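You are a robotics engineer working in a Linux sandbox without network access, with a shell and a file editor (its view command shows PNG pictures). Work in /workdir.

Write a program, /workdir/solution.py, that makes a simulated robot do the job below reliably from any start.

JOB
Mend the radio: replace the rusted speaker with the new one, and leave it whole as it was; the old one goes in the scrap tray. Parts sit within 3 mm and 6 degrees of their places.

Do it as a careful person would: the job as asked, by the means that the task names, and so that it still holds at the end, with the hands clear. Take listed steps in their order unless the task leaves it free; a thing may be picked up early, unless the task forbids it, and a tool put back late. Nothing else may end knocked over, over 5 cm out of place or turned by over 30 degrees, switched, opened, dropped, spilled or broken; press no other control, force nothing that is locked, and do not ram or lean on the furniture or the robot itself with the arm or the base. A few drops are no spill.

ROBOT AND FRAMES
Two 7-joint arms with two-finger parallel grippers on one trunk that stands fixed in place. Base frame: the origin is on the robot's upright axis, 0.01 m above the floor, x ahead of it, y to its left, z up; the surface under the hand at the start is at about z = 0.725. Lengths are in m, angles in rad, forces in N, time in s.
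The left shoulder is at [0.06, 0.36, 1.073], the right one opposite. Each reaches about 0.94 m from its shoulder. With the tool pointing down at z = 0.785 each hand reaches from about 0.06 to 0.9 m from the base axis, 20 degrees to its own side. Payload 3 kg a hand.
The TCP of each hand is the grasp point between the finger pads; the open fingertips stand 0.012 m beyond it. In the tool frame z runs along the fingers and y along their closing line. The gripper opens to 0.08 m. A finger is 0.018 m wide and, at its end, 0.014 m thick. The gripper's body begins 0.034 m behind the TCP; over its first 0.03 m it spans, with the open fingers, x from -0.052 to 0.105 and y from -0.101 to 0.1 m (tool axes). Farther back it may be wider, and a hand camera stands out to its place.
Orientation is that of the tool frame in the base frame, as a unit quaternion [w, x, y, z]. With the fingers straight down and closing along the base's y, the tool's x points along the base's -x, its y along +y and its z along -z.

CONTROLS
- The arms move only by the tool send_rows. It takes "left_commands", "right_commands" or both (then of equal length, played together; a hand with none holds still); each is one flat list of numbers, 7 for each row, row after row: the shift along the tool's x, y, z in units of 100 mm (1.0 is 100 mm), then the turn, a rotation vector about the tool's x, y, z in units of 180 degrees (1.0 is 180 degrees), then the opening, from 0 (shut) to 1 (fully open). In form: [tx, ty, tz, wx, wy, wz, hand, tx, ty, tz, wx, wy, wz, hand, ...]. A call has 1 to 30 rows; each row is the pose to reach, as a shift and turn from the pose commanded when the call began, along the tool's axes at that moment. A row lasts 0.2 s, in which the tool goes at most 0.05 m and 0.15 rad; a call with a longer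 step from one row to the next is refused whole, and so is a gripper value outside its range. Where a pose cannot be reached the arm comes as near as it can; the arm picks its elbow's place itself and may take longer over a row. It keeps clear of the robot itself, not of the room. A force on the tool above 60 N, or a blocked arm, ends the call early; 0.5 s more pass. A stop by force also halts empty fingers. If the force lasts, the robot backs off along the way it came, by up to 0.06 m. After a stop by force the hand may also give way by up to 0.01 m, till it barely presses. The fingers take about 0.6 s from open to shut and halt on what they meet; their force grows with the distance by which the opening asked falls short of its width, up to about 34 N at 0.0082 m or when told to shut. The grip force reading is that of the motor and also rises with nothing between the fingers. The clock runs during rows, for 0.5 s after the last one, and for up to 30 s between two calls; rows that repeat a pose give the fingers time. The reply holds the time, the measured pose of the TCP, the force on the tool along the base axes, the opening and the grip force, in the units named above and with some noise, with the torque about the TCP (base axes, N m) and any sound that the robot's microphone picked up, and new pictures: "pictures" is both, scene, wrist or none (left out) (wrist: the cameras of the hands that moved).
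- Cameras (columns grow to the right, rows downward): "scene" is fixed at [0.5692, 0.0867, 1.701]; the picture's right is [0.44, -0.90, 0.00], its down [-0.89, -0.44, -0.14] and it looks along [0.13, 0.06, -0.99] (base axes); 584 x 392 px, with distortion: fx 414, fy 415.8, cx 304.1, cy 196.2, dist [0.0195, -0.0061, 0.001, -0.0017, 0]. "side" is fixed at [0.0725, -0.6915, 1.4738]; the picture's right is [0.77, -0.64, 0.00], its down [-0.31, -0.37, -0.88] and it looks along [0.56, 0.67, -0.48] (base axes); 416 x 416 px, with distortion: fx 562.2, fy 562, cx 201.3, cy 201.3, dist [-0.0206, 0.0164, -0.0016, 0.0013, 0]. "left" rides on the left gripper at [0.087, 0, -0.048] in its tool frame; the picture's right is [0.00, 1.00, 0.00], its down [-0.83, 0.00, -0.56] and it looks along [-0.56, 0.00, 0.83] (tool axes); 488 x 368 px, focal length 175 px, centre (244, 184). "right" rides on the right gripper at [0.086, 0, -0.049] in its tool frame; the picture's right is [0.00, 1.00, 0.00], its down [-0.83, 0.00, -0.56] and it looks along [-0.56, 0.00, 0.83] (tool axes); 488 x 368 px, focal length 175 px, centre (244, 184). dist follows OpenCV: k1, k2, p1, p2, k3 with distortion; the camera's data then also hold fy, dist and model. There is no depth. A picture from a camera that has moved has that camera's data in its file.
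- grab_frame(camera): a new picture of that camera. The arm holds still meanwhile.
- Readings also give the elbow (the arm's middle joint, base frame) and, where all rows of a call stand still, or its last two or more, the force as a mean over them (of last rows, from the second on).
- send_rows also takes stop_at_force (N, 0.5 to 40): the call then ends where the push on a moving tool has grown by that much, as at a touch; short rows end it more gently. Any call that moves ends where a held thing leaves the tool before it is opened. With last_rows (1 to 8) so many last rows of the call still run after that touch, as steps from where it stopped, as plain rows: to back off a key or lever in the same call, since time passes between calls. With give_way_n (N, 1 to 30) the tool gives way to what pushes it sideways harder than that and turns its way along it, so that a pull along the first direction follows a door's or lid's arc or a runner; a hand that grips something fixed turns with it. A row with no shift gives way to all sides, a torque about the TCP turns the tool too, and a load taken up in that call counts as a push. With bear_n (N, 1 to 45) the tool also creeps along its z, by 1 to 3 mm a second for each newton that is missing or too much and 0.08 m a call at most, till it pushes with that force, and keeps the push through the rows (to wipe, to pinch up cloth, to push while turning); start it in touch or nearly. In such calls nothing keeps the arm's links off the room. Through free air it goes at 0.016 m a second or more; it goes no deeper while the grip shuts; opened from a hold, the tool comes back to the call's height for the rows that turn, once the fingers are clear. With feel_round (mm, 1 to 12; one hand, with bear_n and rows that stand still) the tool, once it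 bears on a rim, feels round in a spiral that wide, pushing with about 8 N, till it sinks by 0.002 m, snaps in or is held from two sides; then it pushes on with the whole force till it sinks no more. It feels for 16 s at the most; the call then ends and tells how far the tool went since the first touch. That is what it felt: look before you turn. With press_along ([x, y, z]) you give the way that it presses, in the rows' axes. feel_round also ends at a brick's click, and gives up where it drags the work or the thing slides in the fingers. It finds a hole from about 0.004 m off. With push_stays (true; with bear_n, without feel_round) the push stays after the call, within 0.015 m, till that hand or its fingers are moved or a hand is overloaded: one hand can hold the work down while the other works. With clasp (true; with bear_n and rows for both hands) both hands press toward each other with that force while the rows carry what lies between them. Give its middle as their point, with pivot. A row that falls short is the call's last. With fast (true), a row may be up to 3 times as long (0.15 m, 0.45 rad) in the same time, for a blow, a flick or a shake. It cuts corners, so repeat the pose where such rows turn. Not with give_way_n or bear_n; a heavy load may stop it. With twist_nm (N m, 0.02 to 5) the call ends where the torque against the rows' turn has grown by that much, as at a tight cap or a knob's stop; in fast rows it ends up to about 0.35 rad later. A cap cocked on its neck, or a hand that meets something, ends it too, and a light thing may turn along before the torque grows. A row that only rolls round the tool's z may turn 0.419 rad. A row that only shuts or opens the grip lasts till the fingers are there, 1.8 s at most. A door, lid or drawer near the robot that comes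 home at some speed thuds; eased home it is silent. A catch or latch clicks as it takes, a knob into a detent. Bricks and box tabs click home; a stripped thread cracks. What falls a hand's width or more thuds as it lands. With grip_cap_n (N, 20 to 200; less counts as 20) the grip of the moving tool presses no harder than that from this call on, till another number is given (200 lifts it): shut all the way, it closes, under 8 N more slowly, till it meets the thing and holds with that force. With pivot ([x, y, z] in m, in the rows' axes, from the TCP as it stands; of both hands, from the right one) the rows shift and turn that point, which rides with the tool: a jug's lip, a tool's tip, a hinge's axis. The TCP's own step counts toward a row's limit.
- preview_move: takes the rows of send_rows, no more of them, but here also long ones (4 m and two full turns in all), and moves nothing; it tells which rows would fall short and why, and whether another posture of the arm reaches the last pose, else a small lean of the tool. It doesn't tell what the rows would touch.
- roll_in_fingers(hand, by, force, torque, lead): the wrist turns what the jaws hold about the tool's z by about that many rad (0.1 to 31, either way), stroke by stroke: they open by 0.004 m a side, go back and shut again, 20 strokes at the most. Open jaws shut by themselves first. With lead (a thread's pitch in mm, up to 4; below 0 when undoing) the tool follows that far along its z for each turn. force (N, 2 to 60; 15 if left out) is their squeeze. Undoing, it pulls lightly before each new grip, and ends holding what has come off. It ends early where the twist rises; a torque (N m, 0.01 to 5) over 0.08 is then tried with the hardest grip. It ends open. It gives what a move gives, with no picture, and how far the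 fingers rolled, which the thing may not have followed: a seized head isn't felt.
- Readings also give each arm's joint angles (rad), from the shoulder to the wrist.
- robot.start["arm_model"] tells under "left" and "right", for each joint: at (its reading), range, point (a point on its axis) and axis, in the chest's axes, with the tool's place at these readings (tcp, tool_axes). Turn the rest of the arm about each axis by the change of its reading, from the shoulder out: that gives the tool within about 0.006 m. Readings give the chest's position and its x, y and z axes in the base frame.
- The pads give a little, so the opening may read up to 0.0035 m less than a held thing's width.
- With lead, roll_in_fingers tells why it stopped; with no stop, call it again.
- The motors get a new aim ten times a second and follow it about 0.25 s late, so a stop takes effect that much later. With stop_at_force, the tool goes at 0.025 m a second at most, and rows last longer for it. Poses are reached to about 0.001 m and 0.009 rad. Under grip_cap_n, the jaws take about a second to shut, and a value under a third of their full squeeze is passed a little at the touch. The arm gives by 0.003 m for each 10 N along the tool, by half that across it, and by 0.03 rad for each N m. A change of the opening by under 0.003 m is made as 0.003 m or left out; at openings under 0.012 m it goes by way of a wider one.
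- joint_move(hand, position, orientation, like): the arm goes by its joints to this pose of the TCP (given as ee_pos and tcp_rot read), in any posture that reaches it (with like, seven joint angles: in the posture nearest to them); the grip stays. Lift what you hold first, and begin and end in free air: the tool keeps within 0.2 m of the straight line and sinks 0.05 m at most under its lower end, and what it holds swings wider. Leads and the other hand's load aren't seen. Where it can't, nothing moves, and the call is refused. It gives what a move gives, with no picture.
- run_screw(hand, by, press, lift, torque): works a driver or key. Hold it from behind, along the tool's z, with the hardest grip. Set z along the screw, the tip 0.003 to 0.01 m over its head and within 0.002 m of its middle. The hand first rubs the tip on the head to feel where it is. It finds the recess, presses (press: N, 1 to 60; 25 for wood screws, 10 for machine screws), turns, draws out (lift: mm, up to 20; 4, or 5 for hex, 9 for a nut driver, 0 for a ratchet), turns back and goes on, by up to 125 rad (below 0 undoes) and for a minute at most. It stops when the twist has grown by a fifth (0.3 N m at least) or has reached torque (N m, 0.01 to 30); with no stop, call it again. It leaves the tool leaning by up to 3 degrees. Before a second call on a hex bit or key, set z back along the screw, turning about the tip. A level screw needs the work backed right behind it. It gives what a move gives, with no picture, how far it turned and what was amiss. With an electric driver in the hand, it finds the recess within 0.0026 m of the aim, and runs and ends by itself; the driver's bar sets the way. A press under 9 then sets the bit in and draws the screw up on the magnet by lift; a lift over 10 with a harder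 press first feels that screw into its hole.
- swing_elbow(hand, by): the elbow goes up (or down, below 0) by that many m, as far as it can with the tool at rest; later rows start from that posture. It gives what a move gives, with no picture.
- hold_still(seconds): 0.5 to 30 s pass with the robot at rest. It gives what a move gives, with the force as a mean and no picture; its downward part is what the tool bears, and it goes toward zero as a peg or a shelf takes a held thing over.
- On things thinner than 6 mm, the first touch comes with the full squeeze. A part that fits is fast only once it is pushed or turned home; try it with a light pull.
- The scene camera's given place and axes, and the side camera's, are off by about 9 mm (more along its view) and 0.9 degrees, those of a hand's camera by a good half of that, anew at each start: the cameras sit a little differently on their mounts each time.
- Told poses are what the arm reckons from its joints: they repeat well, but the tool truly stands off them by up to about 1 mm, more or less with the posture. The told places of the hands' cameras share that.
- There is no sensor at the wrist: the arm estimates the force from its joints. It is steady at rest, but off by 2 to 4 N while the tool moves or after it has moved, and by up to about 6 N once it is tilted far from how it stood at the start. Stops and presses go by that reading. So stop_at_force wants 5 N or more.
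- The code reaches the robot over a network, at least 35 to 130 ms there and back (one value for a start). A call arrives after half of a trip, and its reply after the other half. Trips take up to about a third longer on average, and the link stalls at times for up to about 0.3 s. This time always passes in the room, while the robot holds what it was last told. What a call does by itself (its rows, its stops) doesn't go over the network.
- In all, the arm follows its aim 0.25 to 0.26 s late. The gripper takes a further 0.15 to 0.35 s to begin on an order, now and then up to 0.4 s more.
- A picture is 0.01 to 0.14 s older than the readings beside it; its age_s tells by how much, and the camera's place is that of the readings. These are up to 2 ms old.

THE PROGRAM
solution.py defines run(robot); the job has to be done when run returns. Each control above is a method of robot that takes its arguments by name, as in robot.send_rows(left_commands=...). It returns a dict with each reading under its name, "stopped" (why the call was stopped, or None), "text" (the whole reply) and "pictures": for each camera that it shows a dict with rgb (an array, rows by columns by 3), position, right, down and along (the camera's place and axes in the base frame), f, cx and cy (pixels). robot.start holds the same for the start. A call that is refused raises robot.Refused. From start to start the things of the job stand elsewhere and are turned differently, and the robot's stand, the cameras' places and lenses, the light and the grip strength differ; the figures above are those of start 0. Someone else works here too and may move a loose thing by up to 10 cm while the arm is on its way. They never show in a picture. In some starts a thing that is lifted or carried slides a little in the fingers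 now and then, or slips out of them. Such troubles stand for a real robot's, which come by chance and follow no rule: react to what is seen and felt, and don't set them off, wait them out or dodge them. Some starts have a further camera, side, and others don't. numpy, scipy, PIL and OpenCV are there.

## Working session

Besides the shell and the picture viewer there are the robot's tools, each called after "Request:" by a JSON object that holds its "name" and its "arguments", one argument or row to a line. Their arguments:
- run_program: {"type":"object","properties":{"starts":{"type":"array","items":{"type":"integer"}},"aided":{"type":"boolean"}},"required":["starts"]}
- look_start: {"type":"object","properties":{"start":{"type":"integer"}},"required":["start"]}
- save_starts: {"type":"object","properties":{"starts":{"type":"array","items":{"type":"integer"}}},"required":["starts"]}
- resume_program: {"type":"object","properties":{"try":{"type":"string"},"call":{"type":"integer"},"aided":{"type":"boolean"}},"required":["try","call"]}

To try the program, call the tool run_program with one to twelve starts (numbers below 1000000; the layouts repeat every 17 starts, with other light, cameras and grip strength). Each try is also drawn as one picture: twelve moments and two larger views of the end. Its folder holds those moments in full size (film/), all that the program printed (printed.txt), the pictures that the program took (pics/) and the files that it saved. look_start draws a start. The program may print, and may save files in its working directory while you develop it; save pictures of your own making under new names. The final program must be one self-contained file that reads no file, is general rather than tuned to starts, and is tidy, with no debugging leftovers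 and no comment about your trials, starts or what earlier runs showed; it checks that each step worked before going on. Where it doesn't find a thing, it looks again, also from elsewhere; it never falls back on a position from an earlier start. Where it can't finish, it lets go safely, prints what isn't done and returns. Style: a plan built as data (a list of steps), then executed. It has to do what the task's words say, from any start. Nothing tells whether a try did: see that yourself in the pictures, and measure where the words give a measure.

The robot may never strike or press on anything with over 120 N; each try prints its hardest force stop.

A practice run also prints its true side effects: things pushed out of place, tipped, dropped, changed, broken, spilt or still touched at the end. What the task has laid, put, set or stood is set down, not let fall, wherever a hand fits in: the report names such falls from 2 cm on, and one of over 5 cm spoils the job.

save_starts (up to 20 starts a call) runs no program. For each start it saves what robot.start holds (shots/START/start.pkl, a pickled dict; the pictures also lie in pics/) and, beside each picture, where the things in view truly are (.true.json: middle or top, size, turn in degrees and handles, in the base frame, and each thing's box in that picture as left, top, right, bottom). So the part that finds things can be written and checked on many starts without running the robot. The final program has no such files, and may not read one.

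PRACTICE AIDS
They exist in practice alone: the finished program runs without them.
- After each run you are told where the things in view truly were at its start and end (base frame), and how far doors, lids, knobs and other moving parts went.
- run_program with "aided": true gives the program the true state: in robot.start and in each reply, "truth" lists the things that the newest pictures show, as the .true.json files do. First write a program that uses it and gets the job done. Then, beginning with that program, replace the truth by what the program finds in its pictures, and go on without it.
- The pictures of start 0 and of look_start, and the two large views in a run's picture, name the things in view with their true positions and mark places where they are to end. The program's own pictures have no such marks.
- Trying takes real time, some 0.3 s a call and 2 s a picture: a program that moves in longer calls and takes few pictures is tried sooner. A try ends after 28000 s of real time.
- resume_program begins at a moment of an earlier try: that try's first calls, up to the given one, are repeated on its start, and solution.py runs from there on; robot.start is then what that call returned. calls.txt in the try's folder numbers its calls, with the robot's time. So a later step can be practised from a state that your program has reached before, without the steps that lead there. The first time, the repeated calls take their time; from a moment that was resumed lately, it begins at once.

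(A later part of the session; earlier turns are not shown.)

```bash
cd /workdir; cat src/f_job.py
```

```text
# ---------------------------------------------------------------- the job

# A part that does not go in is offered again with each of these small shifts.
NUDGES = [(0, 0), (0, 0), (1, 0), (-1, 0), (0, 1), (0, -1),
          (2, 0), (-2, 0), (1, 1), (-1, -1), (1, -1), (-1, 1)]
# The radio goes in with its antenna end first, and up to the stop there before the other end comes down.
INTO_HOLDER = motion([(0, y, z, pitch, 0, 0)
                      for y, z, pitch in ((-2, 21, -4), (-2, 9, -4), (0.9, 5.5, -2), (0.7, 1.4, 0))])

Hold = namedtuple('Hold', 'arm tool width')  # the tool's pose in the frame of a thing's place


def tool_for(thing, grip, pose=None):
    """The tool's pose for a grip on a thing, as it lies or at another pose."""
    height = grip.floor * thing.scale + 1 + fingertip_depth(grip.lean)
    place = thing.pose if pose is None else pose
    return place @ at(0, grip.y * thing.scale, height) @ pointing_down(grip.yaw, grip.lean)


def hold_for(arm, thing, grip):
    return Hold(arm, tool_for(thing, grip, np.eye(4)), grip.width * thing.scale)


def hold_on(thing):
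    return Hold(thing.carrier, inv(thing.offset), thing.carrier.width)


def laid(thing, hold, most=1):
    """The pose in which a held thing meets a floor: as nearly upright as the hand allows, or less."""
    hand = hand_points(hold.width + 20)
    for share in np.linspace(most, 0, 16):
        pose = between(swing(hold.tool[:3, 2] + 1e-6, (0, 0, -1)), np.eye(4), share)
        pose = at(*-(pose @ thing.middle)[:2, 3] + thing.middle[:2, 3]) @ pose
        lowest = thing.moved_to(pose).points[:, 2].min()
        under = lowest - (carry(pose @ hold.tool, hand)[:, 2] - 4 * (hand[:, 2] < -30)).min()
        if under < 9:
            break
    return raised(pose, max(under, 0) - lowest)


class Job(Bench):
    def __init__(self, robot):
        super().__init__(robot)
        self.first_views = []

    # -- choosing places and grips

    def grips_of(self, thing):
        if thing is not self.radio:
            return PARTS[thing.name].grips
        reaches = self.left.spare_reach(tool_for(thing, RADIO_GRIPS[0], self.seat('radio'))) > 5
        return RADIO_GRIPS[:1] if reaches else RADIO_GRIPS[1:]

    def parking_holds(self, thing, hold):
        """How a hand with this hold would lay a thing down, and how the left one would take it again."""
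        return [hold._replace(tool=laid(thing, hold) @ hold.tool),
                hold_for(self.left, thing, self.grips_of(thing)[0])]

    def clash(self, tool, opening, obstacles):
        """How much of a hand would be among the obstacles."""
        points = carry(tool, hand_points(opening))
        heights = obstacles[self.cells(points)]
        return np.maximum(self.table + heights + 4 * (heights > 0) - points[:, 2], 0).sum()

    def free_places(self, thing, holds, near, spare, margin, ignore=(), turn=0):
        """Poses on bare table, nearest first, at which these holds on a thing have the reach and the room."""
        obstacles = self.obstacles(thing, *ignore)
        room = np.minimum(self.room(obstacles == 0), self.room(self.table_top()) - 25)
        yaw = yaw_of(self.things['holder'].pose) + turn
        yaw -= holds[0].arm.overturn(yaw + yaw_of(holds[0].tool))
        footprint = thing.moved_to(at(yaw=yaw)).points[:, :2]
        spots = self.AREA[::2, ::2][room[::2, ::2] > margin]
        least_room = in_batches(lambda some: room[self.cells(some[:, None] + footprint)].min(1), spots)
        spots, obstacles = spots[least_room > margin], widen(obstacles, 1)
        for x, y in spots[np.argsort(norm(spots - near, axis=1))]:
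            pose = at(x, y, self.table, yaw)
            if all(arm.spare_reach(pose @ tool) > spare and not self.clash(pose @ tool, width + 20, obstacles)
                   for arm, tool, width in holds):
                yield pose

    def best_place(self, thing, holds, near, ignore=(), turns=(0,)):
        """A free place, well within reach and with room round it if there is one."""
        return next((place for turn in turns for spare, margin in ((70, 24), (45, 22), (25, 20), (12, 10))
                     for place in self.free_places(thing, holds, near, spare, margin, ignore, turn)), None)

    def choose_grip(self, thing):
        """An arm and a grip for a thing: the left hand's plain grip, if that has the reach and the room."""
        if thing.carrier:
            return self.left, self.grips_of(thing)[0]
        turns = sorted(range(-90, 91, 15), key=abs) if thing.shape.round else (0, 180)
        leans = (0,) if thing is self.radio else (0, 10, -10, 17, -20, 22, 27)
        obstacles, grips, options = self.obstacles(thing), self.grips_of(thing), []
        for lean, arm, turn, grip in itertools.product(leans, (self.left, self.right), turns, grips):
            grip = grip._replace(yaw=grip.yaw + turn, lean=grip.lean + lean)
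            tool = tool_for(thing, grip)
            spare = arm.spare_reach(tool)
            if spare > 3 and not arm.overturn(yaw_of(tool)):
                cost = 2 * self.clash(tool, self.opening_for(thing, grip), obstacles) + max(0, 18 - spare)
                options.append((cost, arm, grip))
        if not options:
            raise Trouble(f'no hand can get at the {thing.name}')
        return min(options, key=lambda option: option[0])[1:]

    def opening_for(self, thing, grip):
        width = grip.width * thing.scale
        if thing.shape.round and thing.carrier is self.radio:
            return width / 2 + LEDGE_DISTANCE * thing.scale - 14
        return width + 15

    # -- handling

    def locate(self, thing, view):
        """Updates a resting thing, and the radio if it lies in that; tells whether it was near its place."""
        outer, before = thing.carrier or thing, thing.pose
        if not (self.track(outer, view) or self.half_hidden(outer, view)):
            self.misses['sight', outer.name] += 1
            self.lose(outer, f'the {outer.name} is not where it was')
        if apart(before, thing.pose)[0] > 15:
            return False
        if thing.carrier and thing.name not in self.snapped and not self.track(thing, view, 3):
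            self.lose(thing, f'the {thing.name} is not in its seat')
        return True

    def still_there(self, thing, view):
        others = self.others(thing) + view.hands
        return quality(refine(view, thing, others, thing.pose, (0.7, 0.7, 0.3, 0, 0, 0.5))) > 0.8

    def half_hidden(self, thing, view):
        """Tells whether a thing that keeps getting lost from sight merely shows poorly behind the load."""
        often_lost = self.misses['sight', thing.name] > 1
        return often_lost and self.held_by(self.left) and self.still_there(thing, view)

    def inspect(self, thing):
        middle = (thing.pose @ at(z=thing.shape.high[2] / 2))[:3, 3]
        if thing.carrier:
            middle = (self.radio.pose @ at(0, 5, 35))[:3, 3]
        return self.locate(thing, self.look_at(self.left, middle, 140, yaw_of(self.radio.pose), 82))

    def poise(self, arm, thing, grip):
        """Brings the open fingertips to just above a thing."""
        side = (0, 0.8, -0.8, 1.4, -1.4)[self.misses['grasp', thing.name] % 5]
        depth = (thing.shape.high[2] - grip.floor) * thing.scale + 3
        goal = raised(tool_for(thing, grip), depth) @ at(y=side)
        arm.move(raised(goal, arm.aim[2, 3] - goal[2, 3]))
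        if arm.move(goal, step=5, touch=9):
            self.lose(thing, f'the hand met something above the {thing.name}')
        arm.settle(goal, 0.5 if thing.shape.round and thing.carrier else 0.9)
        return depth

    def grasp(self, arm, thing, grip, depth):
        """Lowers the poised fingers round a thing and shuts them; gives its pose in the tool's frame."""
        goal = tool_for(thing, grip)
        thing.touch()
        if arm.rise(-depth, step=3, touch=7):
            if arm.pose[2, 3] > goal[2, 3] + 2.5:
                self.misses['grasp', thing.name] += 1
                self.lose(thing, f'a finger met something beside the {thing.name}')
            arm.rise(0.7)
        if not arm.shut_on(grip.width * thing.scale, 2.5):
            self.lose(thing, f'the fingers missed the {thing.name}')
        thing.askew, thing.fallen = arm is self.right or grip != self.grips_of(thing)[0], False
        x, _, z, _, pitch, _ = steps_of(inv(arm.pose) @ goal)
        return motion([x, 0, z, 0, pitch, 0]) @ inv(tool_for(thing, grip, np.eye(4)))

    def lift(self, arm):
        """Draws a held thing straight up, clear of what it lay in."""
        load = carry(inv(arm.pose), self.held_by(arm).points)
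        height = self.clearing(arm.pose, load, self.relief(self.standing()))
        arm.rise(max(height - arm.pose[2, 3], 8), step=5, rest=1)

    def pick_up(self, thing):
        for _ in range(4):
            if thing.shape.round:
                thing.put(at(*thing.pose[:3, 3], yaw_of(self.radio.pose)), thing.carrier)
            arm, grip = self.choose_grip(thing)
            self.stand_by(self.other(arm))
            self.travel(arm, raised(tool_for(thing, grip), 70), self.opening_for(thing, grip))
            if not self.locate(thing, self.look(arm)):
                continue
            depth = self.poise(arm, thing, grip)
            if self.still_there(thing.carrier or thing, self.look(arm)):
                thing.carrier, thing.offset = arm, self.grasp(arm, thing, grip, depth)
                return self.lift(arm)
        raise Trouble(f'the {thing.name} keeps moving')

    def fetch(self, thing):
        """Gets a thing squarely into the left hand's plain grip, laying it down in between if need be."""
        for _ in range(4):
            if not isinstance(thing.carrier, Arm):
                self.pick_up(thing)
            if not thing.askew:
                return
            self.park(thing)
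        raise Trouble(f'the {thing.name} cannot be gripped squarely')

    def let_go(self, arm, pose, carrier=None):
        """Leaves a thing at a pose, backs off and feels that the fingers are empty."""
        thing = self.held_by(arm)
        offset = thing.offset
        thing.put(pose, carrier)
        thing.touch()
        opening = self.opening_for(thing, self.grips_of(thing)[0]) if carrier else arm.width + 16
        arm.open_to(opening)
        arm.advance(-45, step=8)
        if not arm.feels_empty():
            thing.carrier, thing.offset, thing.askew, arm.load = arm, offset, True, arm.width
            raise Trouble(f'the {thing.name} clings to a finger')

    def set_down(self, thing, place, lie):
        """Puts a held thing down on the table or the tray's floor; gives a picture of it."""
        arm, goal = thing.carrier, place @ lie @ inv(thing.offset)
        self.travel(arm, raised(goal, HEADROOM + 4))
        arm.rise(-HEADROOM - 11, step=4, touch=7)
        early = arm.pose[2, 3] > goal[2, 3] + 7
        self.let_go(arm, at(*(arm.pose - goal)[:2, 3]) @ place)
        view = self.look(arm)
        if early:
            self.bare[self.cells(thing.points)] = False
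            self.lose(thing, f'the {thing.name} came to rest too high')
        return view

    def park(self, thing):
        """Lays a held thing upright on the table where the left hand can take it again."""
        near = self.places.get(thing.name, thing.pose)[:2, 3]
        if tilt_of(thing.offset) < 180 - FROM_BELOW:
            self.hand_over(thing)
        lie, holds = laid(thing, hold_on(thing)), self.parking_holds(thing, hold_on(thing))
        place = self.best_place(thing, holds, near, turns=(0, 45, -45, 90, -90, 135, -135, 180))
        if place is None:
            raise Trouble(f'there is no room for the {thing.name}')
        view = self.set_down(thing, place, lie)
        if tilt_of(lie) > 5:
            self.inspect(thing)
        else:
            self.locate(thing, view)
        thing.touch()

    def lower_into(self, thing, place, way):
        """Lowers a held thing between its guides by these poses over its place; tells whether it got down."""
        arm = thing.carrier
        nudge = np.multiply(NUDGES[self.misses['fit', thing.name] % len(NUDGES)], 0.9)
        start, *onward = (place @ pose @ inv(thing.offset) @ at(*nudge) for pose in (*way, at(z=-1)))
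        arm.move(raised(start, 8))
        if not arm.move(start, step=4, touch=7):
            arm.settle(start, 0.5)
            arm.move(*onward, step=2.5, touch=7)
        self.radio.touch()
        gaps = (thing.points - thing.moved_to(place).points)[:, 2]
        if thing.name in self.snapped or (gaps.mean() < 1.8 if thing is self.radio else gaps.max() < 2.7):
            return True
        self.misses['fit', thing.name] += 1
        arm.rise(way[0][2, 3] + 7, step=5)
        return False

    def bear_down(self, arm, force, slant=0):
        """Brings the push of touching fingers to a force, unless a snap fit gives before."""
        snapped = self.snapped
        for _ in range(12):
            if abs(norm(arm.force) - force) < 3 or self.snapped != snapped:
                break
            arm.strain(force, slant)

    def touch_down(self, arm, goal):
        """Sets the fingertips on a surface at about the goal."""
        if not arm.move(raised(goal, 8), step=5, touch=9):
            arm.settle(raised(goal, 8), 1)
        if not arm.rise(-18, step=3, touch=7) or abs(arm.pose[2, 3] - goal[2, 3]) > 4:
            raise Trouble('the radio is not as high as it should be there')

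    def pull(self, thing, puller, holder):
        """Grips a snapped part and pulls ever harder until it gives, while the other hand bears down."""
        snap = PARTS[thing.name].snap
        offset = self.grasp(puller, thing, snap.pull, self.poise(puller, thing, snap.pull))
        idle, gripped = puller.force[2], puller.pose
        for _ in range(45):
            pull, risen = idle - puller.force[2], puller.pose[2, 3] > gripped[2, 3] + 7
            if risen or pull > 48 or thing.name not in self.snapped:
                break
            more = np.clip(18 - pull / 2, 2, 8)  # a hard pull nearly tips the radio, so it grows slowly
            with suppress(Overload):
                self.bear_down(holder, min(1.5 * pull + 16, 53), snap.down_slant)
                puller.strain(idle - pull - more, snap.pull_slant)
        if thing.name in self.snapped and risen and pull < 4:
            self.count_snaps(-1)
        if thing.name in self.snapped or not puller.load:
            puller.move(gripped, step=2)
            raise Trouble(f'the {thing.name} does not come off')
        thing.carrier, thing.offset = puller, offset
        puller.move(raised(gripped, puller.pose[2, 3] - gripped[2, 3]), step=4)

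    def pull_off(self, thing):
        """Undoes a snap fit: one hand holds the radio down, the other pulls the part."""
        radio, snap = self.radio, PARTS[thing.name].snap
        puller, holder = (self.left, self.right)[::1 if snap.puller == 'left' else -1]
        self.inspect(radio)
        self.radio_to_work_place()
        self.travel(self.left, raised(self.two_hand_tools(thing, radio.pose)[self.left], 40))
< truncated lines 298-403 >
...t(other.pose @ lie if bears_it else thing.pose)
        self.drag_free(thing)

    def hand_over(self, thing):
        """Rights a thing that is held upside down by passing it to the other hand."""
        giver = thing.carrier
        taker, held = self.other(giver), inv(thing.offset)
        meeting = at(*self.places.get('radio', self.seat('radio'))[:2, 3], self.table + 190)
        facing = {arm: meeting @ motion([0, 0, 0, -90 * arm.sign, 0, 0]) for arm in (giver, taker)}

        def cost(option):
            pinch, pose = option
            return pinch.cost + 0.2 * max(apart(facing[arm] @ pointing_down(), pose @ tool)[1]
                                          for arm, tool in ((giver, held), (taker, pinch.tool)))

        ways = pinches(thing.moved_to(np.eye(4)), giver.hand(held), -100)[:30]
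        if not ways:
            raise Trouble(f'the {thing.name} cannot be handed over')
        poses = facing[taker] @ lattice(None, None, None, None, None, (180, 15))
        pinch, pose = min(itertools.product(ways, poses), key=cost)
        pinch = pinch._replace(tool=pose @ pinch.tool)
        self.clear_hands()
        giver.move(pose @ held @ at(z=-100), pose @ held, step=30)
        giver.settle(pose @ held, 0.7)
        taker.move(pinch.tool @ at(z=-140), pinch.tool @ at(z=-35), opening=pinch.opening)
        try:
            self.close_on(taker, thing, pinch, touch=16)  # a level hand feels forces poorly
            giver.open_to(giver.width + 16)
        finally:
            giver.advance(-140, step=15)
        self.stand_by(giver)
        taker.move(meeting @ pointing_down(-45 * taker.sign))

    def scrapped(self, thing):
        points = carry(inv(self.tray.pose), thing.points)
        return (thing.name == 'old speaker' and not thing.carrier and points[:, 2].mean() < TRAY_RIM
                and np.all(np.abs(points[:, :2]) < self.tray.shape.high[:2]))

    def rests_well(self, thing):
        """Tells whether a thing that was found lies upright on the table or in its seat, and notes that."""
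        seat = self.seat(thing.name)
        x, y, z, *_ = steps_of(inv(seat) @ thing.pose)
        turn = 0 if thing.shape.round else wrap(yaw_of(thing.pose) - yaw_of(seat))
        lowest, highest = np.sort(carry(thing.frame, thing.shape.corner * (1, 1, 0))[:, 2])[[0, -1]]
        if highest - lowest < 2.5 and np.all(np.abs([x, y, z, turn]) < (2.2, 2.2, 3, 3)):
            thing.put(level(thing.pose, seat[2, 3]), None if thing is self.radio else self.radio)
        elif thing.pose[2, 2] > 0 and highest < self.table + 4:
            thing.put(level(thing.pose, self.table))
        else:
            return False
        return True

    def retrieve(self, thing, overviews=()):
        """Finds a lost thing and, unless it rests well, takes it as it lies and lays it on the table."""
        for _ in range(5):
            self.find(thing, overviews)
            overviews, at_rest = (), self.rests_well(thing)
            way = None if at_rest else self.choose_pinch(thing)
            if at_rest or self.scrapped(thing) and not (way and thing.fallen):
                thing.lost = False
                return
            if not way:
                self.make_room(thing)
                continue
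            arm, pinch = way
            self.misses['pinch', thing.name] += 1
            thing.fallen = False
            self.stand_by(self.other(arm))
            self.travel(arm, pinch.tool @ at(z=-55), pinch.opening)
            self.close_on(arm, thing, pinch)
            self.lift(arm)
            if thing.name == 'old speaker':
                return
            thing.lost = True
            self.park(thing)
        raise Trouble(f'no hand can get at the {thing.name}')

    def gather(self):
        """Gets back whatever is lost, with empty hands."""
        for thing in self.things.values():
            if thing.lost:
                self.empty_hands()
                if thing is self.tray:
                    self.find_tray(self.lookouts(thing.pose[:2, 3]))
                else:
                    self.retrieve(thing)

    def take_stock(self):
        """Looks whether the radio and the parts on the table still lie where they were left."""
        self.empty_hands()
        self.clear_hands()
        for name in ('radio', *PARTS):
            thing = self.things.get(name)
            if thing and not (thing.carrier or thing.lost or self.scrapped(thing)):
                with suppress(Trouble):
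                    self.inspect(thing)

    def empty_hands(self):
        for arm in (self.left, self.right):
            if self.held_by(arm):
                self.park(self.held_by(arm))

    # -- the steps of the plan

    def survey(self):
        """Finds the radio, the tray, the new speaker and the free parts of the table."""
        self.stand_by(self.right)
        self.look(self.left)
        self.look(self.right)
        self.things = {}
        views = list(self.lookouts())
        self.measure_table()
        self.things['radio'] = self.radio = radio = self.find_radio(views)
        self.first_views = self.measure_radio([(-70, 62), (0, 60), (0, 88)])
        self.things['holder'] = Thing(HOLDER, radio.pose, radio.scale, 'holder')
        self.find_tray(views)
        for name, part in PARTS.items():
            self.things[name] = Thing(part.shape, self.home(name), radio.scale, name)
            self.things[name].carrier = radio
        self.things['new speaker'].put(at(z=self.table))
        self.retrieve(self.things['new speaker'], views)

    def choose_places(self):
        """Keeps a place for the radio where both hands reach it, and one for the battery."""
        radio, battery, speaker = (self.things[name] for name in ('radio', 'battery', 'new speaker'))
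        on_radio = [hold_for(self.right, radio, PARTS[name].snap.down) for name in ('clip', 'chassis')]
        on_radio.append(hold_for(self.left, radio, *self.grips_of(radio)))
        on_battery = self.parking_holds(battery, hold_for(self.right, battery, PARTS['battery'].snap.pull))
        spots = self.free_places(radio, on_radio, radio.pose[:2, 3], 45, 28, [speaker])
        for place, ignore in itertools.product(itertools.islice(spots, 0, 40, 4), ([], [speaker])):
            self.places = {'radio': place}
            beside = self.best_place(battery, on_battery, place[:2, 3], ignore)
            if beside is not None:
                self.places['battery'] = beside
                return
        raise Trouble('there is no room to work on the table')

    def make_handy(self, name):
        """Moves a loose part that is in the way, or that the left hand can't take plainly."""
        thing = self.things[name]
        if not thing.carrier:
            crowded = widen(self.obstacles(thing), 3)[self.cells(thing.points)].any()
            kept, self.places = self.places, {}
            arm, grip = self.choose_grip(thing)
            try:
                if crowded or arm is self.right or grip.lean:
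                    self.pick_up(thing)
            finally:
                self.places = kept
        if thing.carrier:
            self.park(thing)

    def radio_to_work_place(self):
        radio = self.radio
        if not radio.carrier and max(apart(radio.pose, self.places['radio'])) > 20:
            self.pick_up(radio)
        if radio.carrier:
            self.locate(radio, self.set_down(radio, self.places['radio'], laid(radio, hold_on(radio))))

    def measure_again(self):
        """Views of the radio from all sides give a better size for it and its parts."""
        radio, holder = self.radio, self.things['holder']
        self.measure_radio([(-90, 60), (0, 88), (0, 50), (70, 62)])
        for name in PARTS:
            thing = self.things[name]
            thing.scale, thing.sightings = radio.scale, []
            if thing.carrier:
                thing.offset = self.home(name)
        at_first = radio.moved_to(holder.pose)
        for view in self.first_views:
            self.track(at_first, view, 3)
        holder.scale = radio.scale
        holder.put(at_first.pose)

    def take_out(self, name):
        thing = self.things[name]
        if name in self.snapped:
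            self.pull_off(thing)
        elif thing.carrier is self.radio:
            self.pick_up(thing)
        self.make_handy(name)
        self.places.pop(name, None)

    def scrap(self, name):
        thing, arm = self.things[name], self.left
        if not self.scrapped(thing):
            if thing.carrier is not arm:
                self.fetch(thing)
            lie = laid(thing, hold_on(thing), most=0)
            floor = at(*self.tray.pose[:2, 3], self.table + TRAY_FLOOR, -yaw_of(lie @ inv(thing.offset)))
            self.travel(arm, raised(floor, TRAY_RIM + 10) @ lie @ inv(thing.offset))
            self.check_tray(self.look(arm))
            view = self.set_down(thing, floor, lie)
            self.check_tray(view)
            self.locate(thing, view)
        if not self.scrapped(thing):
            self.lose(thing, f'the {name} is not in the tray')

    def insert(self, thing):
        part, radio, arm = PARTS[thing.name], self.radio, self.left
        for tries in range(1, 7):
            if not (thing.carrier or radio.sightings):  # with the part in the hand, less of the radio shows
                self.inspect(radio)
            self.fetch(thing)
            height = max((62 - part.home[1]) * radio.scale, 20) + 6
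            self.travel(arm, raised(self.seat(thing.name), height) @ inv(thing.offset))
            view = self.look(arm)
            self.track_held(arm, view)
            if self.locate(radio, view) and not thing.askew:
                if part.hugs and tries > 1:
                    self.things[part.base].sightings = []
                    self.track(self.things[part.base], view, 2)
                way = at(z=part.entry * radio.scale + 3), at(z=1.4)
                if self.lower_into(thing, self.seat(thing.name), way):
                    return self.let_go(arm, self.seat(thing.name), radio)
                if tries % 2 == 0:
                    self.park(thing)
        if part.base:
            self.things[part.base].lost = True
        raise Trouble(f'the {thing.name} does not go in')

    def put_in(self, name):
        thing, part = self.things[name], PARTS[name]
        if part.base:
            self.put_in(part.base)
        if thing.carrier is not self.radio or thing.fallen:
            self.insert(thing)
            if not (self.inspect(thing) or self.inspect(thing)):
                raise Trouble('the radio keeps moving')
        if part.snap and name not in self.snapped:
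            self.press_home(thing)
            if name not in self.snapped:
                self.pick_up(thing)
                raise Trouble(f'the {name} does not snap in')
        if part.snap:
            thing.offset = self.home(name)

    def radio_to_holder(self):
        radio, arm, place = self.radio, self.left, self.things['holder'].pose
        for tries in range(1, 7):
            if not radio.carrier and max(apart(radio.pose, place)) < 3:
                return
            self.fetch(radio)
            self.travel(arm, raised(place, 14 + HEADROOM) @ inv(radio.offset))
            self.track_held(arm, self.look(arm))
            if radio.askew:
                continue
            if self.lower_into(radio, place, INTO_HOLDER):
                self.let_go(arm, place)
                self.inspect(radio)
            radio.askew = tries % 2 == 0
        raise Trouble('the radio does not go into its holder')

    def clear_hands(self):
        for arm in (self.right, self.left):
            self.stand_by(arm)

    def release(self, arm):
        """Lowers whatever is between the shut fingers until it rests, and leaves it there."""
        if arm.opening == 0 and arm.width > 1:
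            arm.open_to(0)
        if arm.opening == 0 and arm.width > 1:
            arm.rise(self.table - arm.aim[2, 3], step=5, touch=7)
            arm.open_to(arm.width + 8)

    def withdraw(self, arm):
        """Gets a hand without a load up and clear, and feels that nothing came with it."""
        height = min(self.table + 120 - arm.aim[2, 3], 80)
        if height > 0 and arm.rise(height, step=5, touch=20):
            arm.open_to(arm.width + 6)
            arm.advance(-20, step=5)
            raise Trouble(f'the {arm.side} hand was caught')
        if not arm.feels_empty():
            raise Trouble(f'something came up with the {arm.side} hand')

    def let_go_of_all(self):
        for arm in (self.left, self.right):
            self.release(arm)

    def recover(self):
        """After trouble: notes what has left the fingers, and gets the hands without a load clear."""
        free = [arm for arm in (self.left, self.right) if not (arm.load and self.held_by(arm))]
        for name, thing in self.things.items():
            if name in self.snapped:
                free += [thing.carrier] * (isinstance(thing.carrier, Arm) and thing.carrier not in free)
                thing.put(self.radio.pose @ self.home(name), self.radio)
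                thing.lost = thing.fallen = False
            elif thing.carrier in free:
                thing.put(thing.pose)
                thing.lost = thing.fallen = True
                self.radio.touch()
        for arm in free:
            self.release(arm)
        for arm in free:
            self.withdraw(arm)


STACK = ['clip', 'battery', 'chassis', 'can', 'board', 'ring']
PLAN = [
    (Job.survey,),
    (Job.choose_places,),
    (Job.make_handy, 'new speaker'),
    (Job.radio_to_work_place,),
    (Job.measure_again,),
    *[(Job.take_out, name) for name in STACK],
    (Job.scrap, 'old speaker'),
    (Job.put_in, 'new speaker'),
    *[(Job.put_in, name) for name in reversed(STACK)],
    (Job.radio_to_holder,),
    (Job.clear_hands,),
]


def describe(step):
    return ' '.join([step[0].__name__.replace('_', ' '), *step[1:]])


def attempt(job, step, tries=10):
    """Does a step, mending what goes wrong on the way; tells whether that worked."""
    for count in range(tries):
        try:
            if count:
                job.recover()
                if count % 3 == 0:
                    job.take_stock()
                job.gather()
            step[0](job, *step[1:])
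            return True
        except (*FAULTS, job.robot.Refused) as trouble:
            print(f'{describe(step)}: {trouble}')
    return False


def give_up(job):
    for action in (job.recover, job.empty_hands, job.recover, job.let_go_of_all, job.clear_hands):
        with suppress(*FAULTS, job.robot.Refused):
            action()


def run(robot):
    job = Job(robot)
    for index, step in enumerate(PLAN):
        if not attempt(job, step):
            give_up(job)
            print('Not done: ' + ', '.join(map(describe, PLAN[index:])))
            return
    print('The radio is mended.')
```

```bash
cd /workdir; sed -n 290,405p src/f_job.py
```

```text
    def pull_off(self, thing):
        """Undoes a snap fit: one hand holds the radio down, the other pulls the part."""
        radio, snap = self.radio, PARTS[thing.name].snap
        puller, holder = (self.left, self.right)[::1 if snap.puller == 'left' else -1]
        self.inspect(radio)
        self.radio_to_work_place()
        self.travel(self.left, raised(self.two_hand_tools(thing, radio.pose)[self.left], 40))
        tools = self.two_hand_tools(thing, radio.pose)
        self.travel(holder, raised(tools[holder], 40), snap.down.width * radio.scale)
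        self.travel(puller, raised(tools[puller], 40), self.opening_for(thing, snap.pull))
        self.touch_down(holder, tools[holder])
        try:
            self.pull(thing, puller, holder)
        finally:
            holder.move(tools[holder], step=6)
            holder.open_to(holder.width + 9)
            holder.advance(-35, step=6)
            self.stand_by(holder)
        self.lift(puller)

    def two_hand_tools(self, thing, pose):
        """Where each hand goes to pull a part off the radio at that pose."""
        snap = PARTS[thing.name].snap
        puller, holder = (self.left, self.right)[::1 if snap.puller == 'left' else -1]
        gap = (PARTS[thing.name].home[0] + snap.pull.y - snap.down.y) * (1 - thing.scale)
        return {puller: tool_for(thing, snap.pull, pose @ self.home(thing.name)),
                holder: tool_for(self.radio, snap.down, pose @ at(y=-gap))}

    def press_home(self, thing):
        """Presses a part that rests on its catch until it snaps in."""
        arm, part = self.left, PARTS[thing.name]
        y = 0 if thing.name != 'clip' else part.grips[0].y
        top = 1e3 - cast(np.array([0, y, 1e3]), np.array([[0, 0, -1]]), [Thing(part.shape, np.eye(4))])[0][0]
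        goal = tool_for(thing, Grip(y, top, 0, -90, 0))
        self.travel(arm, raised(goal, 40), 0)
        self.touch_down(arm, goal)
        if thing.name not in self.snapped:
            self.bear_down(arm, 54)
        arm.rise(50, step=6)
        thing.touch()

    # -- things that have fallen or been moved

    def surroundings(self, thing):
        things = [*self.standing(thing), Thing(FITTINGS, self.radio.pose, self.radio.scale)]
        return [other for other in things
                if apart(other.pose, thing.pose)[0] < other.radius + thing.radius + 120]

    def choose_pinch(self, thing):
        """An arm and a pinch for a thing that lies anyhow, or None; after a miss, likely another one."""
        if thing is self.radio and tilt_of(thing.pose) < 35:
            arm, grip = self.choose_grip(thing)
            return arm, Pinch(0, tool_for(thing, grip) @ at(z=-14), grip.width * thing.scale, 80, 14)
        unknown = self.obstacles(*self.things.values())
        jitter = 3 * self.misses['pinch', thing.name]
        options = [(pinch.cost + 6 * (arm is self.right) + jitter * self.random.normal(), arm, pinch)
                   for pinch in pinches(thing, self.surroundings(thing), self.table)
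                   for arm in (self.left, self.right) if not arm.overturn(yaw_of(pinch.tool))
                   and min(arm.spare_reach(pinch.tool @ at(z=back)) for back in (0, -55)) > 8]
        return next(((arm, pinch) for _, arm, pinch in sorted(options, key=lambda option: option[0])
                     if not self.clash(pinch.tool, pinch.opening, unknown)), None)

    def close_on(self, arm, thing, pinch, touch=7):
        """Slides the open fingers round a thing and takes it."""
        near = pinch.tool @ at(z=-3)
        if arm.move(near, step=5, touch=touch + 2):
            arm.advance(-50, step=8)
            raise Trouble(f'the hand met something on its way to the {thing.name}')
        arm.settle(near, 0.7)
        if arm.advance(pinch.depth + 3, step=3, touch=touch):
            arm.advance(-0.7)
        if not arm.shut_on(pinch.width, 6):
            arm.advance(-50, step=8)
            raise Trouble(f'the fingers missed the {thing.name}')
        offset = inv(arm.pose) @ thing.pose
        thing.carrier, thing.offset = arm, at(y=(inv(pinch.tool) @ arm.pose)[1, 3]) @ offset
        thing.lost, thing.askew = False, True

    def drag_free(self, thing):
        """With the fingertips on its top, draws a thing away from what stands round it."""
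        arm, middle = self.left, (thing.pose @ thing.middle)[:3, 3]
        free = self.table + self.obstacles(thing) < thing.points[:, 2].max() - 3
        shifts = lattice((20, 4), (20, 4), None, None, None, None)
        comfort = np.sqrt(np.minimum(self.room(free), 35))[self.cells(carry(shifts, thing.points))]
        shift = shifts[comfort.sum(1).argmax()]
        across = range(-24, 25, 4)
        steps = np.array(list(itertools.product(across, across, range(-120, 121, 15), (0, 20, -20))))
        tools = np.array([at(*middle + (x, y, 0)) @ pointing_down(yaw, lean) for x, y, yaw, lean in steps])
        own = free_travel(tools, hand_points(0), [thing])
        room = np.minimum(*(free_travel(ends, hand_points(0), self.surroundings(thing), 1.2) - own
                            for ends in (tools, shift @ tools)))
        ahead = shift[:, 3] * (1, 1, 0, 0) * (self.misses['drag', thing.name] % 2)
        cost = norm(steps * (1, 1, 0.02, 0.4) - ahead, axis=1) - 5 * np.minimum(room, 2)
        best = np.argmin(cost + 999 * (arm.spare_reach(tools) < 8))
        self.misses['drag', thing.name] += 1
        self.travel(arm, tools[best] @ at(z=own[best] - 50), 0)
        arm.advance(60, step=5, touch=6)
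        pressing = raised(arm.aim, -1.3)
        arm.move(pressing, shift @ pressing, step=3, touch=18)
        arm.rise(60, step=8)
        self.radio.touch()

    def make_room(self, thing):
        """Takes away a part that lies against or under a thing; failing that, drags the thing free."""
        near = widen(self.relief([thing]), 4) > 0
        for other in self.others(thing):
            bears_it = other.carrier and other.radius > 2 * thing.radius
            loose = not (other.carrier or other.lost or self.scrapped(other))
            if other.name in PARTS and (bears_it or loose) and near[self.cells(other.points)].any():
                lie = inv(other.pose) @ thing.pose
                self.pick_up(other)
                self.park(other)
                return thing.put(other.pose @ lie if bears_it else thing.pose)
        self.drag_free(thing)
```

```bash
cd /workdir; cat src/b_shapes.py; cat lg.sh mv.sh pm.sh
```

```text
# The radio's frame: x across it, y toward the antenna, z up from under the middle of its cavity.
# These are its proportions; its size is measured.
HOUSING = Shape(
    box(30.5, 70.5, (0.5, 3), 'black'),
    box((-31.6, -30), (-71.4, 73), (0, 38.4), 'black', 1.2),
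    box((30, 31.6), (-71.4, 73), (0, 38.4), 'black', 1.2),
    box(31.6, (-71.4, -70), (0, 38.4), 'black', 1.2),
    box(31.7, (69.7, 91.3), (0, 51.8), 'black', 3),
    box(5.8, (76.7, 84.6), (51.8, 59), 'black', 0.6),
    box((12.5, 24.7), (103, 178), (20.6, 32.8), 'black', 6),
    box((-27, -13), (84, 111), (19.7, 33.7), 'black', 7),
    box((-8.5, 4), (85, 110), (20.5, 33), 'black', 6),
    box((-34.4, -31), (-0.1, 30), (24.6, 34.3), 'orange', 0.7),
    box(19.9, (18.3, 56), (6.4, 8.4), 'silver'),
    box((-31.7, -31.6), (-56.8, -15.5), (23.7, 33.2), 'silver'))
FITTINGS = Shape(  # inside the housing; they hardly show, but fingers would meet them
    box(22, (-53.3, -9.3), (3, 8), 'black'),
    *[box(30, y, (3, 17), 'black') for y in ((-70, -63.5), (63.5, 70))],
    *[box(x, y, (3, 31.8), 'black') for x in ((-30, -23.6), (23.6, 30)) for y in ((-70, -62), (62, 70))])
CLIP = Shape(
    box(13.05, (-55.7, 35.5), (0, 2.8), 'orange', 0.5),
    box(13.1, (35.5, 55.7), (0, 11.8), 'orange', 1),
    box(6.6, (40.8, 50.2), (-0.05, 0.05), 'any'))
BATTERY = Shape(
    box(28.6, 43.75, (1.7, 15.5), 'grey'),
    box(26.9, 42.05, (0, 17.2), 'grey'),
    box(3.8, (-33.5, -8.5), (17.1, 17.25), 'silver'))
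CHASSIS = Shape(
    box(29.15, 68.8, (0, 3), 'silver', 0.4),
    box(14, (20.2, 57.2), (1, 20), 'silver', 1.5))
CAN = Shape(
    box(14.2, 17.2, (9.4, 11.3), 'brass', 0.9),
    *[box(x, 17.2, (0, 9.5), 'brass', 0.9) for x in ((-14.2, -11.3), (11.3, 14.2))],
    *[box(14.2, y, (0, 9.5), 'brass', 0.9) for y in ((-17.2, -14.4), (14.4, 17.2))],
    box(11.35, 14.45, (-0.05, 0.05), 'any'))
BOARD = Shape(
    box(28.4, 61, (0, 2), 'green'),
    box(22.4, 68.2, (0, 2), 'green'),
    box(11.15, 14.3, (1, 10.7), 'black', 0.8),
    box((-12.3, -2.5), (-45.3, -35.7), (1.9, 2.05), 'black'),
    box((6.3, 14.5), (-46.3, -38.7), (1.9, 2.05), 'black'),
    box((-1.7, 12.7), (39.3, 53.2), (1.9, 2.05), 'black'))
RING = Shape(
    drum(20.4, (0, 1.8), 'silver', 0.3),
    drum(15.05, (1.8, 9.6), 'silver', 0.3),
    drum(11.7, (-0.05, 9.65), 'any'))
COLLAR = Shape(drum(15.05, (9.5, 9.6), 'silver', 0.3))  # the ring's upper edge
NEW_SPEAKER, OLD_SPEAKER = (Shape(drum(20.3, (0, 4), colour), drum(11, (4, 12.5), colour))
                            for colour in ('silver', 'rust'))
HOLDER = Shape(
    box(45.1, 107.3, (-8, 0), 'blue', 1),
    box((-44.5, -32.9), 50.4, (0, 13.9), 'blue', 1),
    box((32.9, 44.5), 50.4, (0, 13.9), 'blue', 1),
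    box(25.3, (-84.5, -72.4), (0, 6.1), 'blue', 1),
    box(25.3, (92.4, 104.8), (0, 6.1), 'blue', 1),
    box(12.5, 130, (-7.9, -5), 'any'))

# One finger in the tool's frame, y counted from its pad: what it hides, and its sharp edges.
FINGER = Shape(
    box(10, (-1, 15.5), (-8, 10), 'hand'),
    box(10, (7, 22), (-15, -5), 'hand'),
    box(10, (10, 28), (-23, -14), 'hand'),
    box(12, (6, 32), (-40, -22), 'hand'))
PALM = Shape(box(18, 100, (-70, -35), 'hand'))
FINGER_EDGES = [
    ((9, 9.1, -5), (9, 9.1, 7.5)), ((9, 14, -5), (9, 14, 7.5)), ((9, 1, 9), (9, 13, 9)),
    ((-9, 1, -5.9), (-9, 7, -5.9)), ((-7, 8.4, -5.9), (7, 8.4, -5.9)),
    ((9, 16.4, -8), (9, 25.1, -21)), ((-9, 8.6, -8), (-9, 15.35, -21))]
FINGER_WHITE = [(11.5, -3), (11.5, 0), (11.5, 3), (11.5, 6), (15, -10), (18, -14), (20, -17)]
CAMERA_PLACE, CAMERA_ELEVATION = np.array([87, 0, -48]), 56

TABLE_HEIGHT = 733  # a first guess
FARTHEST = 950  # no hand gets at what lies farther ahead
TRAY_FLOOR, TRAY_RIM, HOLDER_FLOOR = 4, 22, 8
LEDGE_DISTANCE = 32.2  # from the speaker's middle
LOOKOUTS = np.array([(740, 600), (750, 420), (750, 240), (740, 60), (700, -120)])


def tray_shape(a, b):
    walls = [(a, (b - 4, b)), (a, (-b, 4 - b)), ((a - 4, a), b), ((-a, 4 - a), b)]
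    return Shape(box(a, b, (0, TRAY_FLOOR), 'red'), *[box(x, y, (0, TRAY_RIM), 'red') for x, y in walls])


# y: where along the thing; floor: the height on it that the fingertips stay above; yaw: the tool's.
Grip = namedtuple('Grip', 'y floor width yaw lean', defaults=(0,))
# A snap fit is pulled by one hand's grip while the other's fingers, so far apart, hold the radio down.
# Pull and push are slanted, so that the table's friction helps against tipping and, in the battery's case,
# so that the part springs past the holding fingers.
Snap = namedtuple('Snap', 'puller pull down pull_slant down_slant', defaults=(0.18, 0.18))
# home: y and z in the radio; entry: how far above that its guides begin;
# grips: the first is the one to fit it with; base: the loose part under it; hugs: it fits round that.
Part = namedtuple('Part', 'shape home entry grips snap base hugs', defaults=(None, None, False))

# To either side of the talk button; the first is nearer to where the radio balances.
RADIO_GRIPS = [Grip(-12.5, 22, 64, -90, 6), Grip(42, 23, 64, -90)]
PARTS = {
    'clip': Part(CLIP, (35.3, 52), 7, [Grip(45.6, 3, 20.2, 0), Grip(45.6, 2, 26.2, -90)],
                 Snap('left', Grip(46, 1, 26.2, -90, 40), Grip(50, 38.4, 57, 90, 26))),
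    'battery': Part(BATTERY, (-24.6, 34.7), 17, [Grip(0, 5, 58, -90)],
                    Snap('right', Grip(34, 4.7, 58, 90, 41), Grip(35, 51.8, 0, -90, 40), 0.6, -0.15)),
    'chassis': Part(CHASSIS, (0, 31.8), 7, [Grip(30.5, 7.2, 28, -90), Grip(38.7, 5, 37, 0)],
                    Snap('left', Grip(49, 7, 28, -90, 36), Grip(16.5, 38.4, 57, 90, 36)), base='can'),
    'can': Part(CAN, (0, 19), 9, [Grip(0, 2.5, 34.2, 0), Grip(0, 1, 28.2, -90)], base='board', hugs=True),
    'board': Part(BOARD, (0, 17), 22, [Grip(0, 3, 28.2, 0), Grip(0, 3, 22.3, -90)], base='ring'),
    'ring': Part(RING, (-31.3, 7), 9, [Grip(0, 1.8, 30, 0)], base='new speaker', hugs=True),
    'old speaker': Part(OLD_SPEAKER, (-31.3, 3), 5, [Grip(0, 4, 21.7, 0)]),
    'new speaker': Part(NEW_SPEAKER, (-31.3, 3), 5, [Grip(0, 4, 21.7, 0)]),
}
SNAP_FITS = ['chassis', 'battery', 'clip']  # from the inside out


#!/bin/bash
# lg.sh run start pattern
grep -E "$3" /workdir/runs/$(printf %03d $1)_start$2/log.txt | sed 's/single \[[^]]*\] //; s/used \[[^]]*\] //; s/aim \[[^]]*\] //; s/  */ /g; s/ t0.0)/)/g; s/ tilt 0$//' | cut -c1-${4:-180}
#!/bin/bash
awk -v a=$3 -v b=$4 '$1>=a && $1<=b' /workdir/runs/$(printf %03d $1)_start$2/moves.txt | sed 's/None False/-/'
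#!/bin/bash
# pm.sh run start n : the last n strains and what follows
f=/workdir/runs/$(printf %03d $1)_start$2
k=$(grep -n ' strain ' $f/moves.txt | tail -1 | cut -d: -f1)
sed -n "$((k-$3+1)),$((k+1))p" $f/moves.txt | sed -E 's/None False//; s/ j .*//; s/ y-?[0-9.]+ t/ t/g; s/ aim//; s/pose //' | cut -c1-150
grep -h 'text:.*\(limit\|pop\)' $f/log.txt | cut -c1-130
```

```bash
cd /workdir; cat src/d_arm.py
```

```text
# ---------------------------------------------------------------- arms

PLAIN_POSTURE = [0, 0.2, 0, 2.2, 0, 0.8, 0]


class Trouble(Exception):
    """Something did not go as planned; the step may be tried again."""


class Overload(Trouble):
    """The robot stopped because the force on a hand passed its limit."""


FAULTS = Trouble, ValueError, IndexError  # the last two come of pictures that make no sense


def fingertip_depth(lean):
    """How far below the TCP the fingers end."""
    return 12 * np.cos(np.radians(lean)) + 9 * abs(np.sin(np.radians(lean)))


def hand_points(opening):
    """Points on the underside of a hand, in the tool's frame."""
    points = [(x, side * (opening / 2 + y), np.interp(y, (14, 14.1, 25, 32), (12, -5, -21, -34)))
              for x in np.linspace(-9, 9, 5) for side in (1, -1) for y in np.arange(0.5, 30, 3.3)]
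    points += [(x, y, np.interp(x, (-50, -36, 45, 105), (-43, -34, -34, -55)))
               for x in range(-50, 110, 14) for y in range(-98, 99, 14) if abs(x) < 40 or abs(y) < 45]
    return np.array(points)


class Arm:
    def __init__(self, robot, side, note):
        self.robot, self.side, self.note = robot, side, note
        self.sign = 1 if side == 'left' else -1
        self.shoulder = 1000 * np.array(robot.start['chest position']) + [60, 360 * self.sign, 0]
        self.load = None  # the width of what it holds
        self.read(robot.start)
        self.aim, self.opening = self.pose, self.width
        self.lens = None

    def read(self, reply):
        w, x, y, z = reply[self.side + '_tcp_rot']
        turn = Rotation.from_quat([x, y, z, w]).as_rotvec(degrees=True)
        self.pose = motion([*1000 * np.array(reply[self.side + '_ee_pos']), *turn])
        self.force = np.array(reply[self.side + '_wrist_force'])
        self.width = 1000 * reply[self.side + '_grip_width']
        self.joints = reply[self.side + '_joint angles']
        if 'is now the measured one' in (reply.get('stopped') or ''):
            self.aim = self.pose

    def spare_reach(self, tool):
        """How much farther the wrist could stretch with the tool at this pose."""
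        axis = tool[..., :3, 2]
        to_shoulder = self.shoulder - (tool[..., :3, 3] - 207 * axis)
        return 719 - np.hypot(norm(np.cross(to_shoulder, axis), axis=-1) - 88, (to_shoulder * axis).sum(-1))

    def overturn(self, yaw):
        """By how much a yaw of the tool is beyond the wrist's range, which is wider outward than inward."""
        off = wrap(yaw + 35 * self.sign)
        return off - np.clip(off, -110, 110)

    def within_reach(self, tool):
        """This pose, drawn toward the shoulder as far as is needed."""
        while self.spare_reach(tool) < 25:
            tool = at(*10 * unit(self.shoulder[:2] - tool[:2, 3])) @ tool
        return tool

    def hand(self, tool):
        fingers = [Thing(FINGER, tool @ at(yaw=turn) @ at(y=self.width / 2)) for turn in (0, 180)]
        return [*fingers, Thing(PALM, tool)]

    def move(self, *waypoints, opening=None, step=45, touch=None, rest=0):
        """Goes through the waypoints; tells whether a touch of that force ended the move."""
        if opening is not None:
            self.opening, self.load = min(opening, 80), None
        poses = []
        for first, last in zip((self.aim, *waypoints), waypoints):
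            distance, angle = apart(first, last)
            count = int(max(distance / step, angle / 8)) + 1
            poses += [between(first, last, row / count) for row in range(1, count + 1)]
        poses += poses[-1:] * rest
        return any(self.send(poses[row:row + 30], touch) for row in range(0, len(poses), 30))

    def send(self, poses, touch):
        rows = [[*steps_of(inv(self.aim) @ pose) / [100, 100, 100, 180, 180, 180],
                 np.clip(self.opening / 80, 0, 1)] for pose in poses]
        options = {self.side + '_commands': np.ravel(rows).tolist()}
        if touch:
            options['stop_at_force'] = touch
        reply = self.robot.send_rows(**options)
        self.note(reply)
        stop = reply['stopped'] or ''
        own, parted = f'{self.side} hand' in stop, re.search(r'row (\d+).*left the tool', stop)
        if self.load and (own and parted or abs(self.width - self.load) > min(6, 0.8 * self.load)):
            own, stop = True, f'the load slipped in the {self.side} hand'
        elif parted:  # from something that only brushed the fingers
            return self.move(*poses[min(int(parted[1]), len(poses)) - 1:], touch=touch)
        if not stop and 'out of reach' not in reply['text']:
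            self.aim = between(poses[-1], self.pose, 0.3 * (norm(self.force) < 8))  # keeps drift out
            return False
        if touch and 'as much as was asked' in stop:
            way, gone = ((pose - self.aim)[:3, 3] for pose in (poses[-1], self.pose))
            self.aim = between(self.aim, poses[-1], gone @ way / max(way @ way, 1))
            return True
        self.aim, self.load = self.pose, None if own else self.load
        if 'passed its limit' in stop:
            raise Overload(stop)
        raise Trouble(stop or f'the {self.side} hand fell short of its aim')

    def rise(self, height, **options):
        return self.move(raised(self.aim, height), **options)

    def advance(self, distance, **options):
        return self.move(self.aim @ at(z=distance), **options)

    def strain(self, push, slant):
        """With the fingers in touch: one step toward a push downward, or a pull if below zero.

        The slant is the share of the fingers' lean that the force takes on.
        """
        wanted = push * np.append(-slant * self.pose[:2, 2], 1)
        give = np.clip((self.force - wanted) * (0.15, 0.15, 0.35), -5, 5)
        self.move(at(*give) @ self.aim, step=1.5 if push > 0 else 8)

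    def open_to(self, opening):
        self.move(self.aim, opening=opening, rest=1)

    def shut_on(self, width, leeway):
        """Shuts the fingers; tells whether they hold something of about that width, else opens them again."""
        opening = self.opening
        self.open_to(0)
        if max(width - 4, 0.4) < self.width < width + leeway:
            self.load = self.width
        else:
            self.open_to(opening)
        return self.load is not None

    def feels_empty(self):
        """Shuts the fingers and, if they meet nothing, opens them again."""
        opening = self.opening
        self.open_to(0)
        if self.width > 1:
            return False
        self.open_to(opening)
        return True

    def settle(self, goal, tolerance):
        """Trims away what the joints' friction has left between the tool and its goal."""
        for _ in range(8):
            if norm(steps_of(inv(self.pose) @ goal) * [1, 1, 0.2, 0.3, 0.3, 1]) < tolerance:
                break
            self.move(goal)

    def unwind(self):
        """In free air: leaves a posture in which the shoulder is wound far round."""
        if abs(self.joints[0]) + abs(self.joints[2]) > 1.5:
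            x, y, z, w = Rotation.from_matrix(self.pose[:3, :3]).as_quat().tolist()
            self.read(self.robot.joint_move(hand=self.side, position=(self.pose[:3, 3] / 1000).tolist(),
                                            orientation=[w, x, y, z], like=PLAIN_POSTURE))
            self.aim = self.pose
```

```bash
cd /workdir; ./pm.sh 82 273 8; ./pm.sh 82 2001 5; ls runs/082_start273 | head -30; ls runs/082_start273/film; grep -i -E "pop|limit" runs/082_start273/log.txt | cut -c1-900
```

```text
121 right strain 1  (697.5 94.9 796.7 t41.0) (693.2 97.3 781.9 t41.0) F 6 9 -27.0 w 52.1 | (696.1 123.1 790.9 t40.5) F -4 -5 50
122 right strain 1  (698.3 94.4 797.9 t41.0) (693.3 97.3 782.0 t41.0) F 4 7 -27.3 w 52.1 | (696.1 123.1 790.9 t40.5) F -3 -5 50
123 right strain 1  (698.6 93.7 799.1 t41.0) (693.3 97.3 782.0 t40.9) F 4 9 -29.5 w 52.1 | (696.1 123.1 790.9 t40.5) F -3 -5 50
124 right strain 1  (699.1 93.2 799.9 t41.0) (693.3 97.2 782.0 t40.9) F 5 11 -31.3 w 52.1 | (696.1 123.0 790.9 t40.5) F -4 -4 51
125 right strain 1  (699.6 92.9 800.6 t41.0) (693.3 97.1 782.0 t40.9) F 5 11 -31.0 w 52.1 | (696.1 122.9 791.0 t40.6) F -4 -5 50
126 right strain 1  (700.2 92.6 801.3 t41.0) (693.4 97.1 782.2 t40.8) F 4 10 -32.1 w 52.1 | (696.2 122.9 791.0 t40.6) F -4 -5 51
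127 right strain 1  (700.5 92.0 802.0 t41.0) (693.5 97.0 782.2 t40.7) F 4 12 -33.7 w 52.1 | (696.2 122.8 791.1 t40.5) F -3 -5 51
128 right strain 1  (700.9 91.7 802.7 t41.0) (693.5 97.0 782.1 t40.7) F 4 11 -33.7 w 52.1 | (696.0 122.5 791.1 t40.6) F -4 -5 51
130 right pull 1  (693.5 97.9 787.7 t41.1) (693.3 98.8 786.6 t41.1) F -1 -1 -2.3 w 52.1
  83       text: ['heard: pop']
 129       text: ['heard: pop', 'stopped in row 1 (left hand): the force on the tool passed its limit at 91 N (the readings are fr
124 right strain 1  (675.4 116.6 812.1 t41.0) (668.9 121.6 793.9 t40.9) F 4 11 -33.1 w 59.8 | (669.7 147.6 804.7 t40.4) F -5 -5 51
125 right strain 1  (675.9 116.1 812.8 t41.0) (669.2 121.3 793.9 t40.9) F 2 10 -34.2 w 59.8 | (669.9 147.3 804.7 t40.5) F -4 -6 51
126 right strain 1  (676.3 115.5 813.5 t41.0) (669.0 121.0 794.1 t40.9) F 4 12 -36.4 w 59.8 | (669.9 146.8 804.4 t40.5) F -4 -7 51
127 right strain 1  (676.9 115.0 814.2 t41.0) (669.2 120.7 794.1 t40.9) F 3 12 -36.3 w 59.8 | (670.0 146.5 804.4 t40.6) F -4 -8 51
128 right strain 1  (677.3 114.4 815.0 t41.0) (677.5 114.1 815.4 t41.1) F -2 0 -1.4 w 59.8 | (670.1 146.5 804.4 t40.5) F -3 -7 49
129 right pull 4  (668.6 122.6 815.8 t41.1) (668.5 122.2 816.6 t41.1) F -3 -0 -1.0 w 59.8 | (670.4 147.0 804.4 t40.4) F -2 -7 48
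  83       text: ['heard: pop']
 128       text: ['heard: pop']
calls.txt
film
film.png
log.txt
moves.txt
pics
printed.txt
s000.pkl
s031.pkl
s046.pkl
s061.pkl
s069.pkl
s096.pkl
solution.py
v001.pkl
v002.pkl
v003.pkl
v004.pkl
v005.pkl
v006.pkl
v007.pkl
v008.pkl
v009.pkl
v010.pkl
v011.pkl
v012.pkl
v013.pkl
v014.pkl
v015.pkl
v016.pkl
00_0s.png
01_19s.png
02_34s.png
03_54s.png
04_72s.png
05_83s.png
06_103s.png
07_122s.png
08_146s.png
09_175s.png
10_195s.png
11_223s.png
  83       text: ['heard: pop']
  89  POP clip -1.2
 129       text: ['heard: pop', 'stopped in row 1 (left hand): the force on the tool passed its limit at 91 N (the readings are from after the stop); the commanded pose is now the measured one']
 135  POP battery -33.7
```

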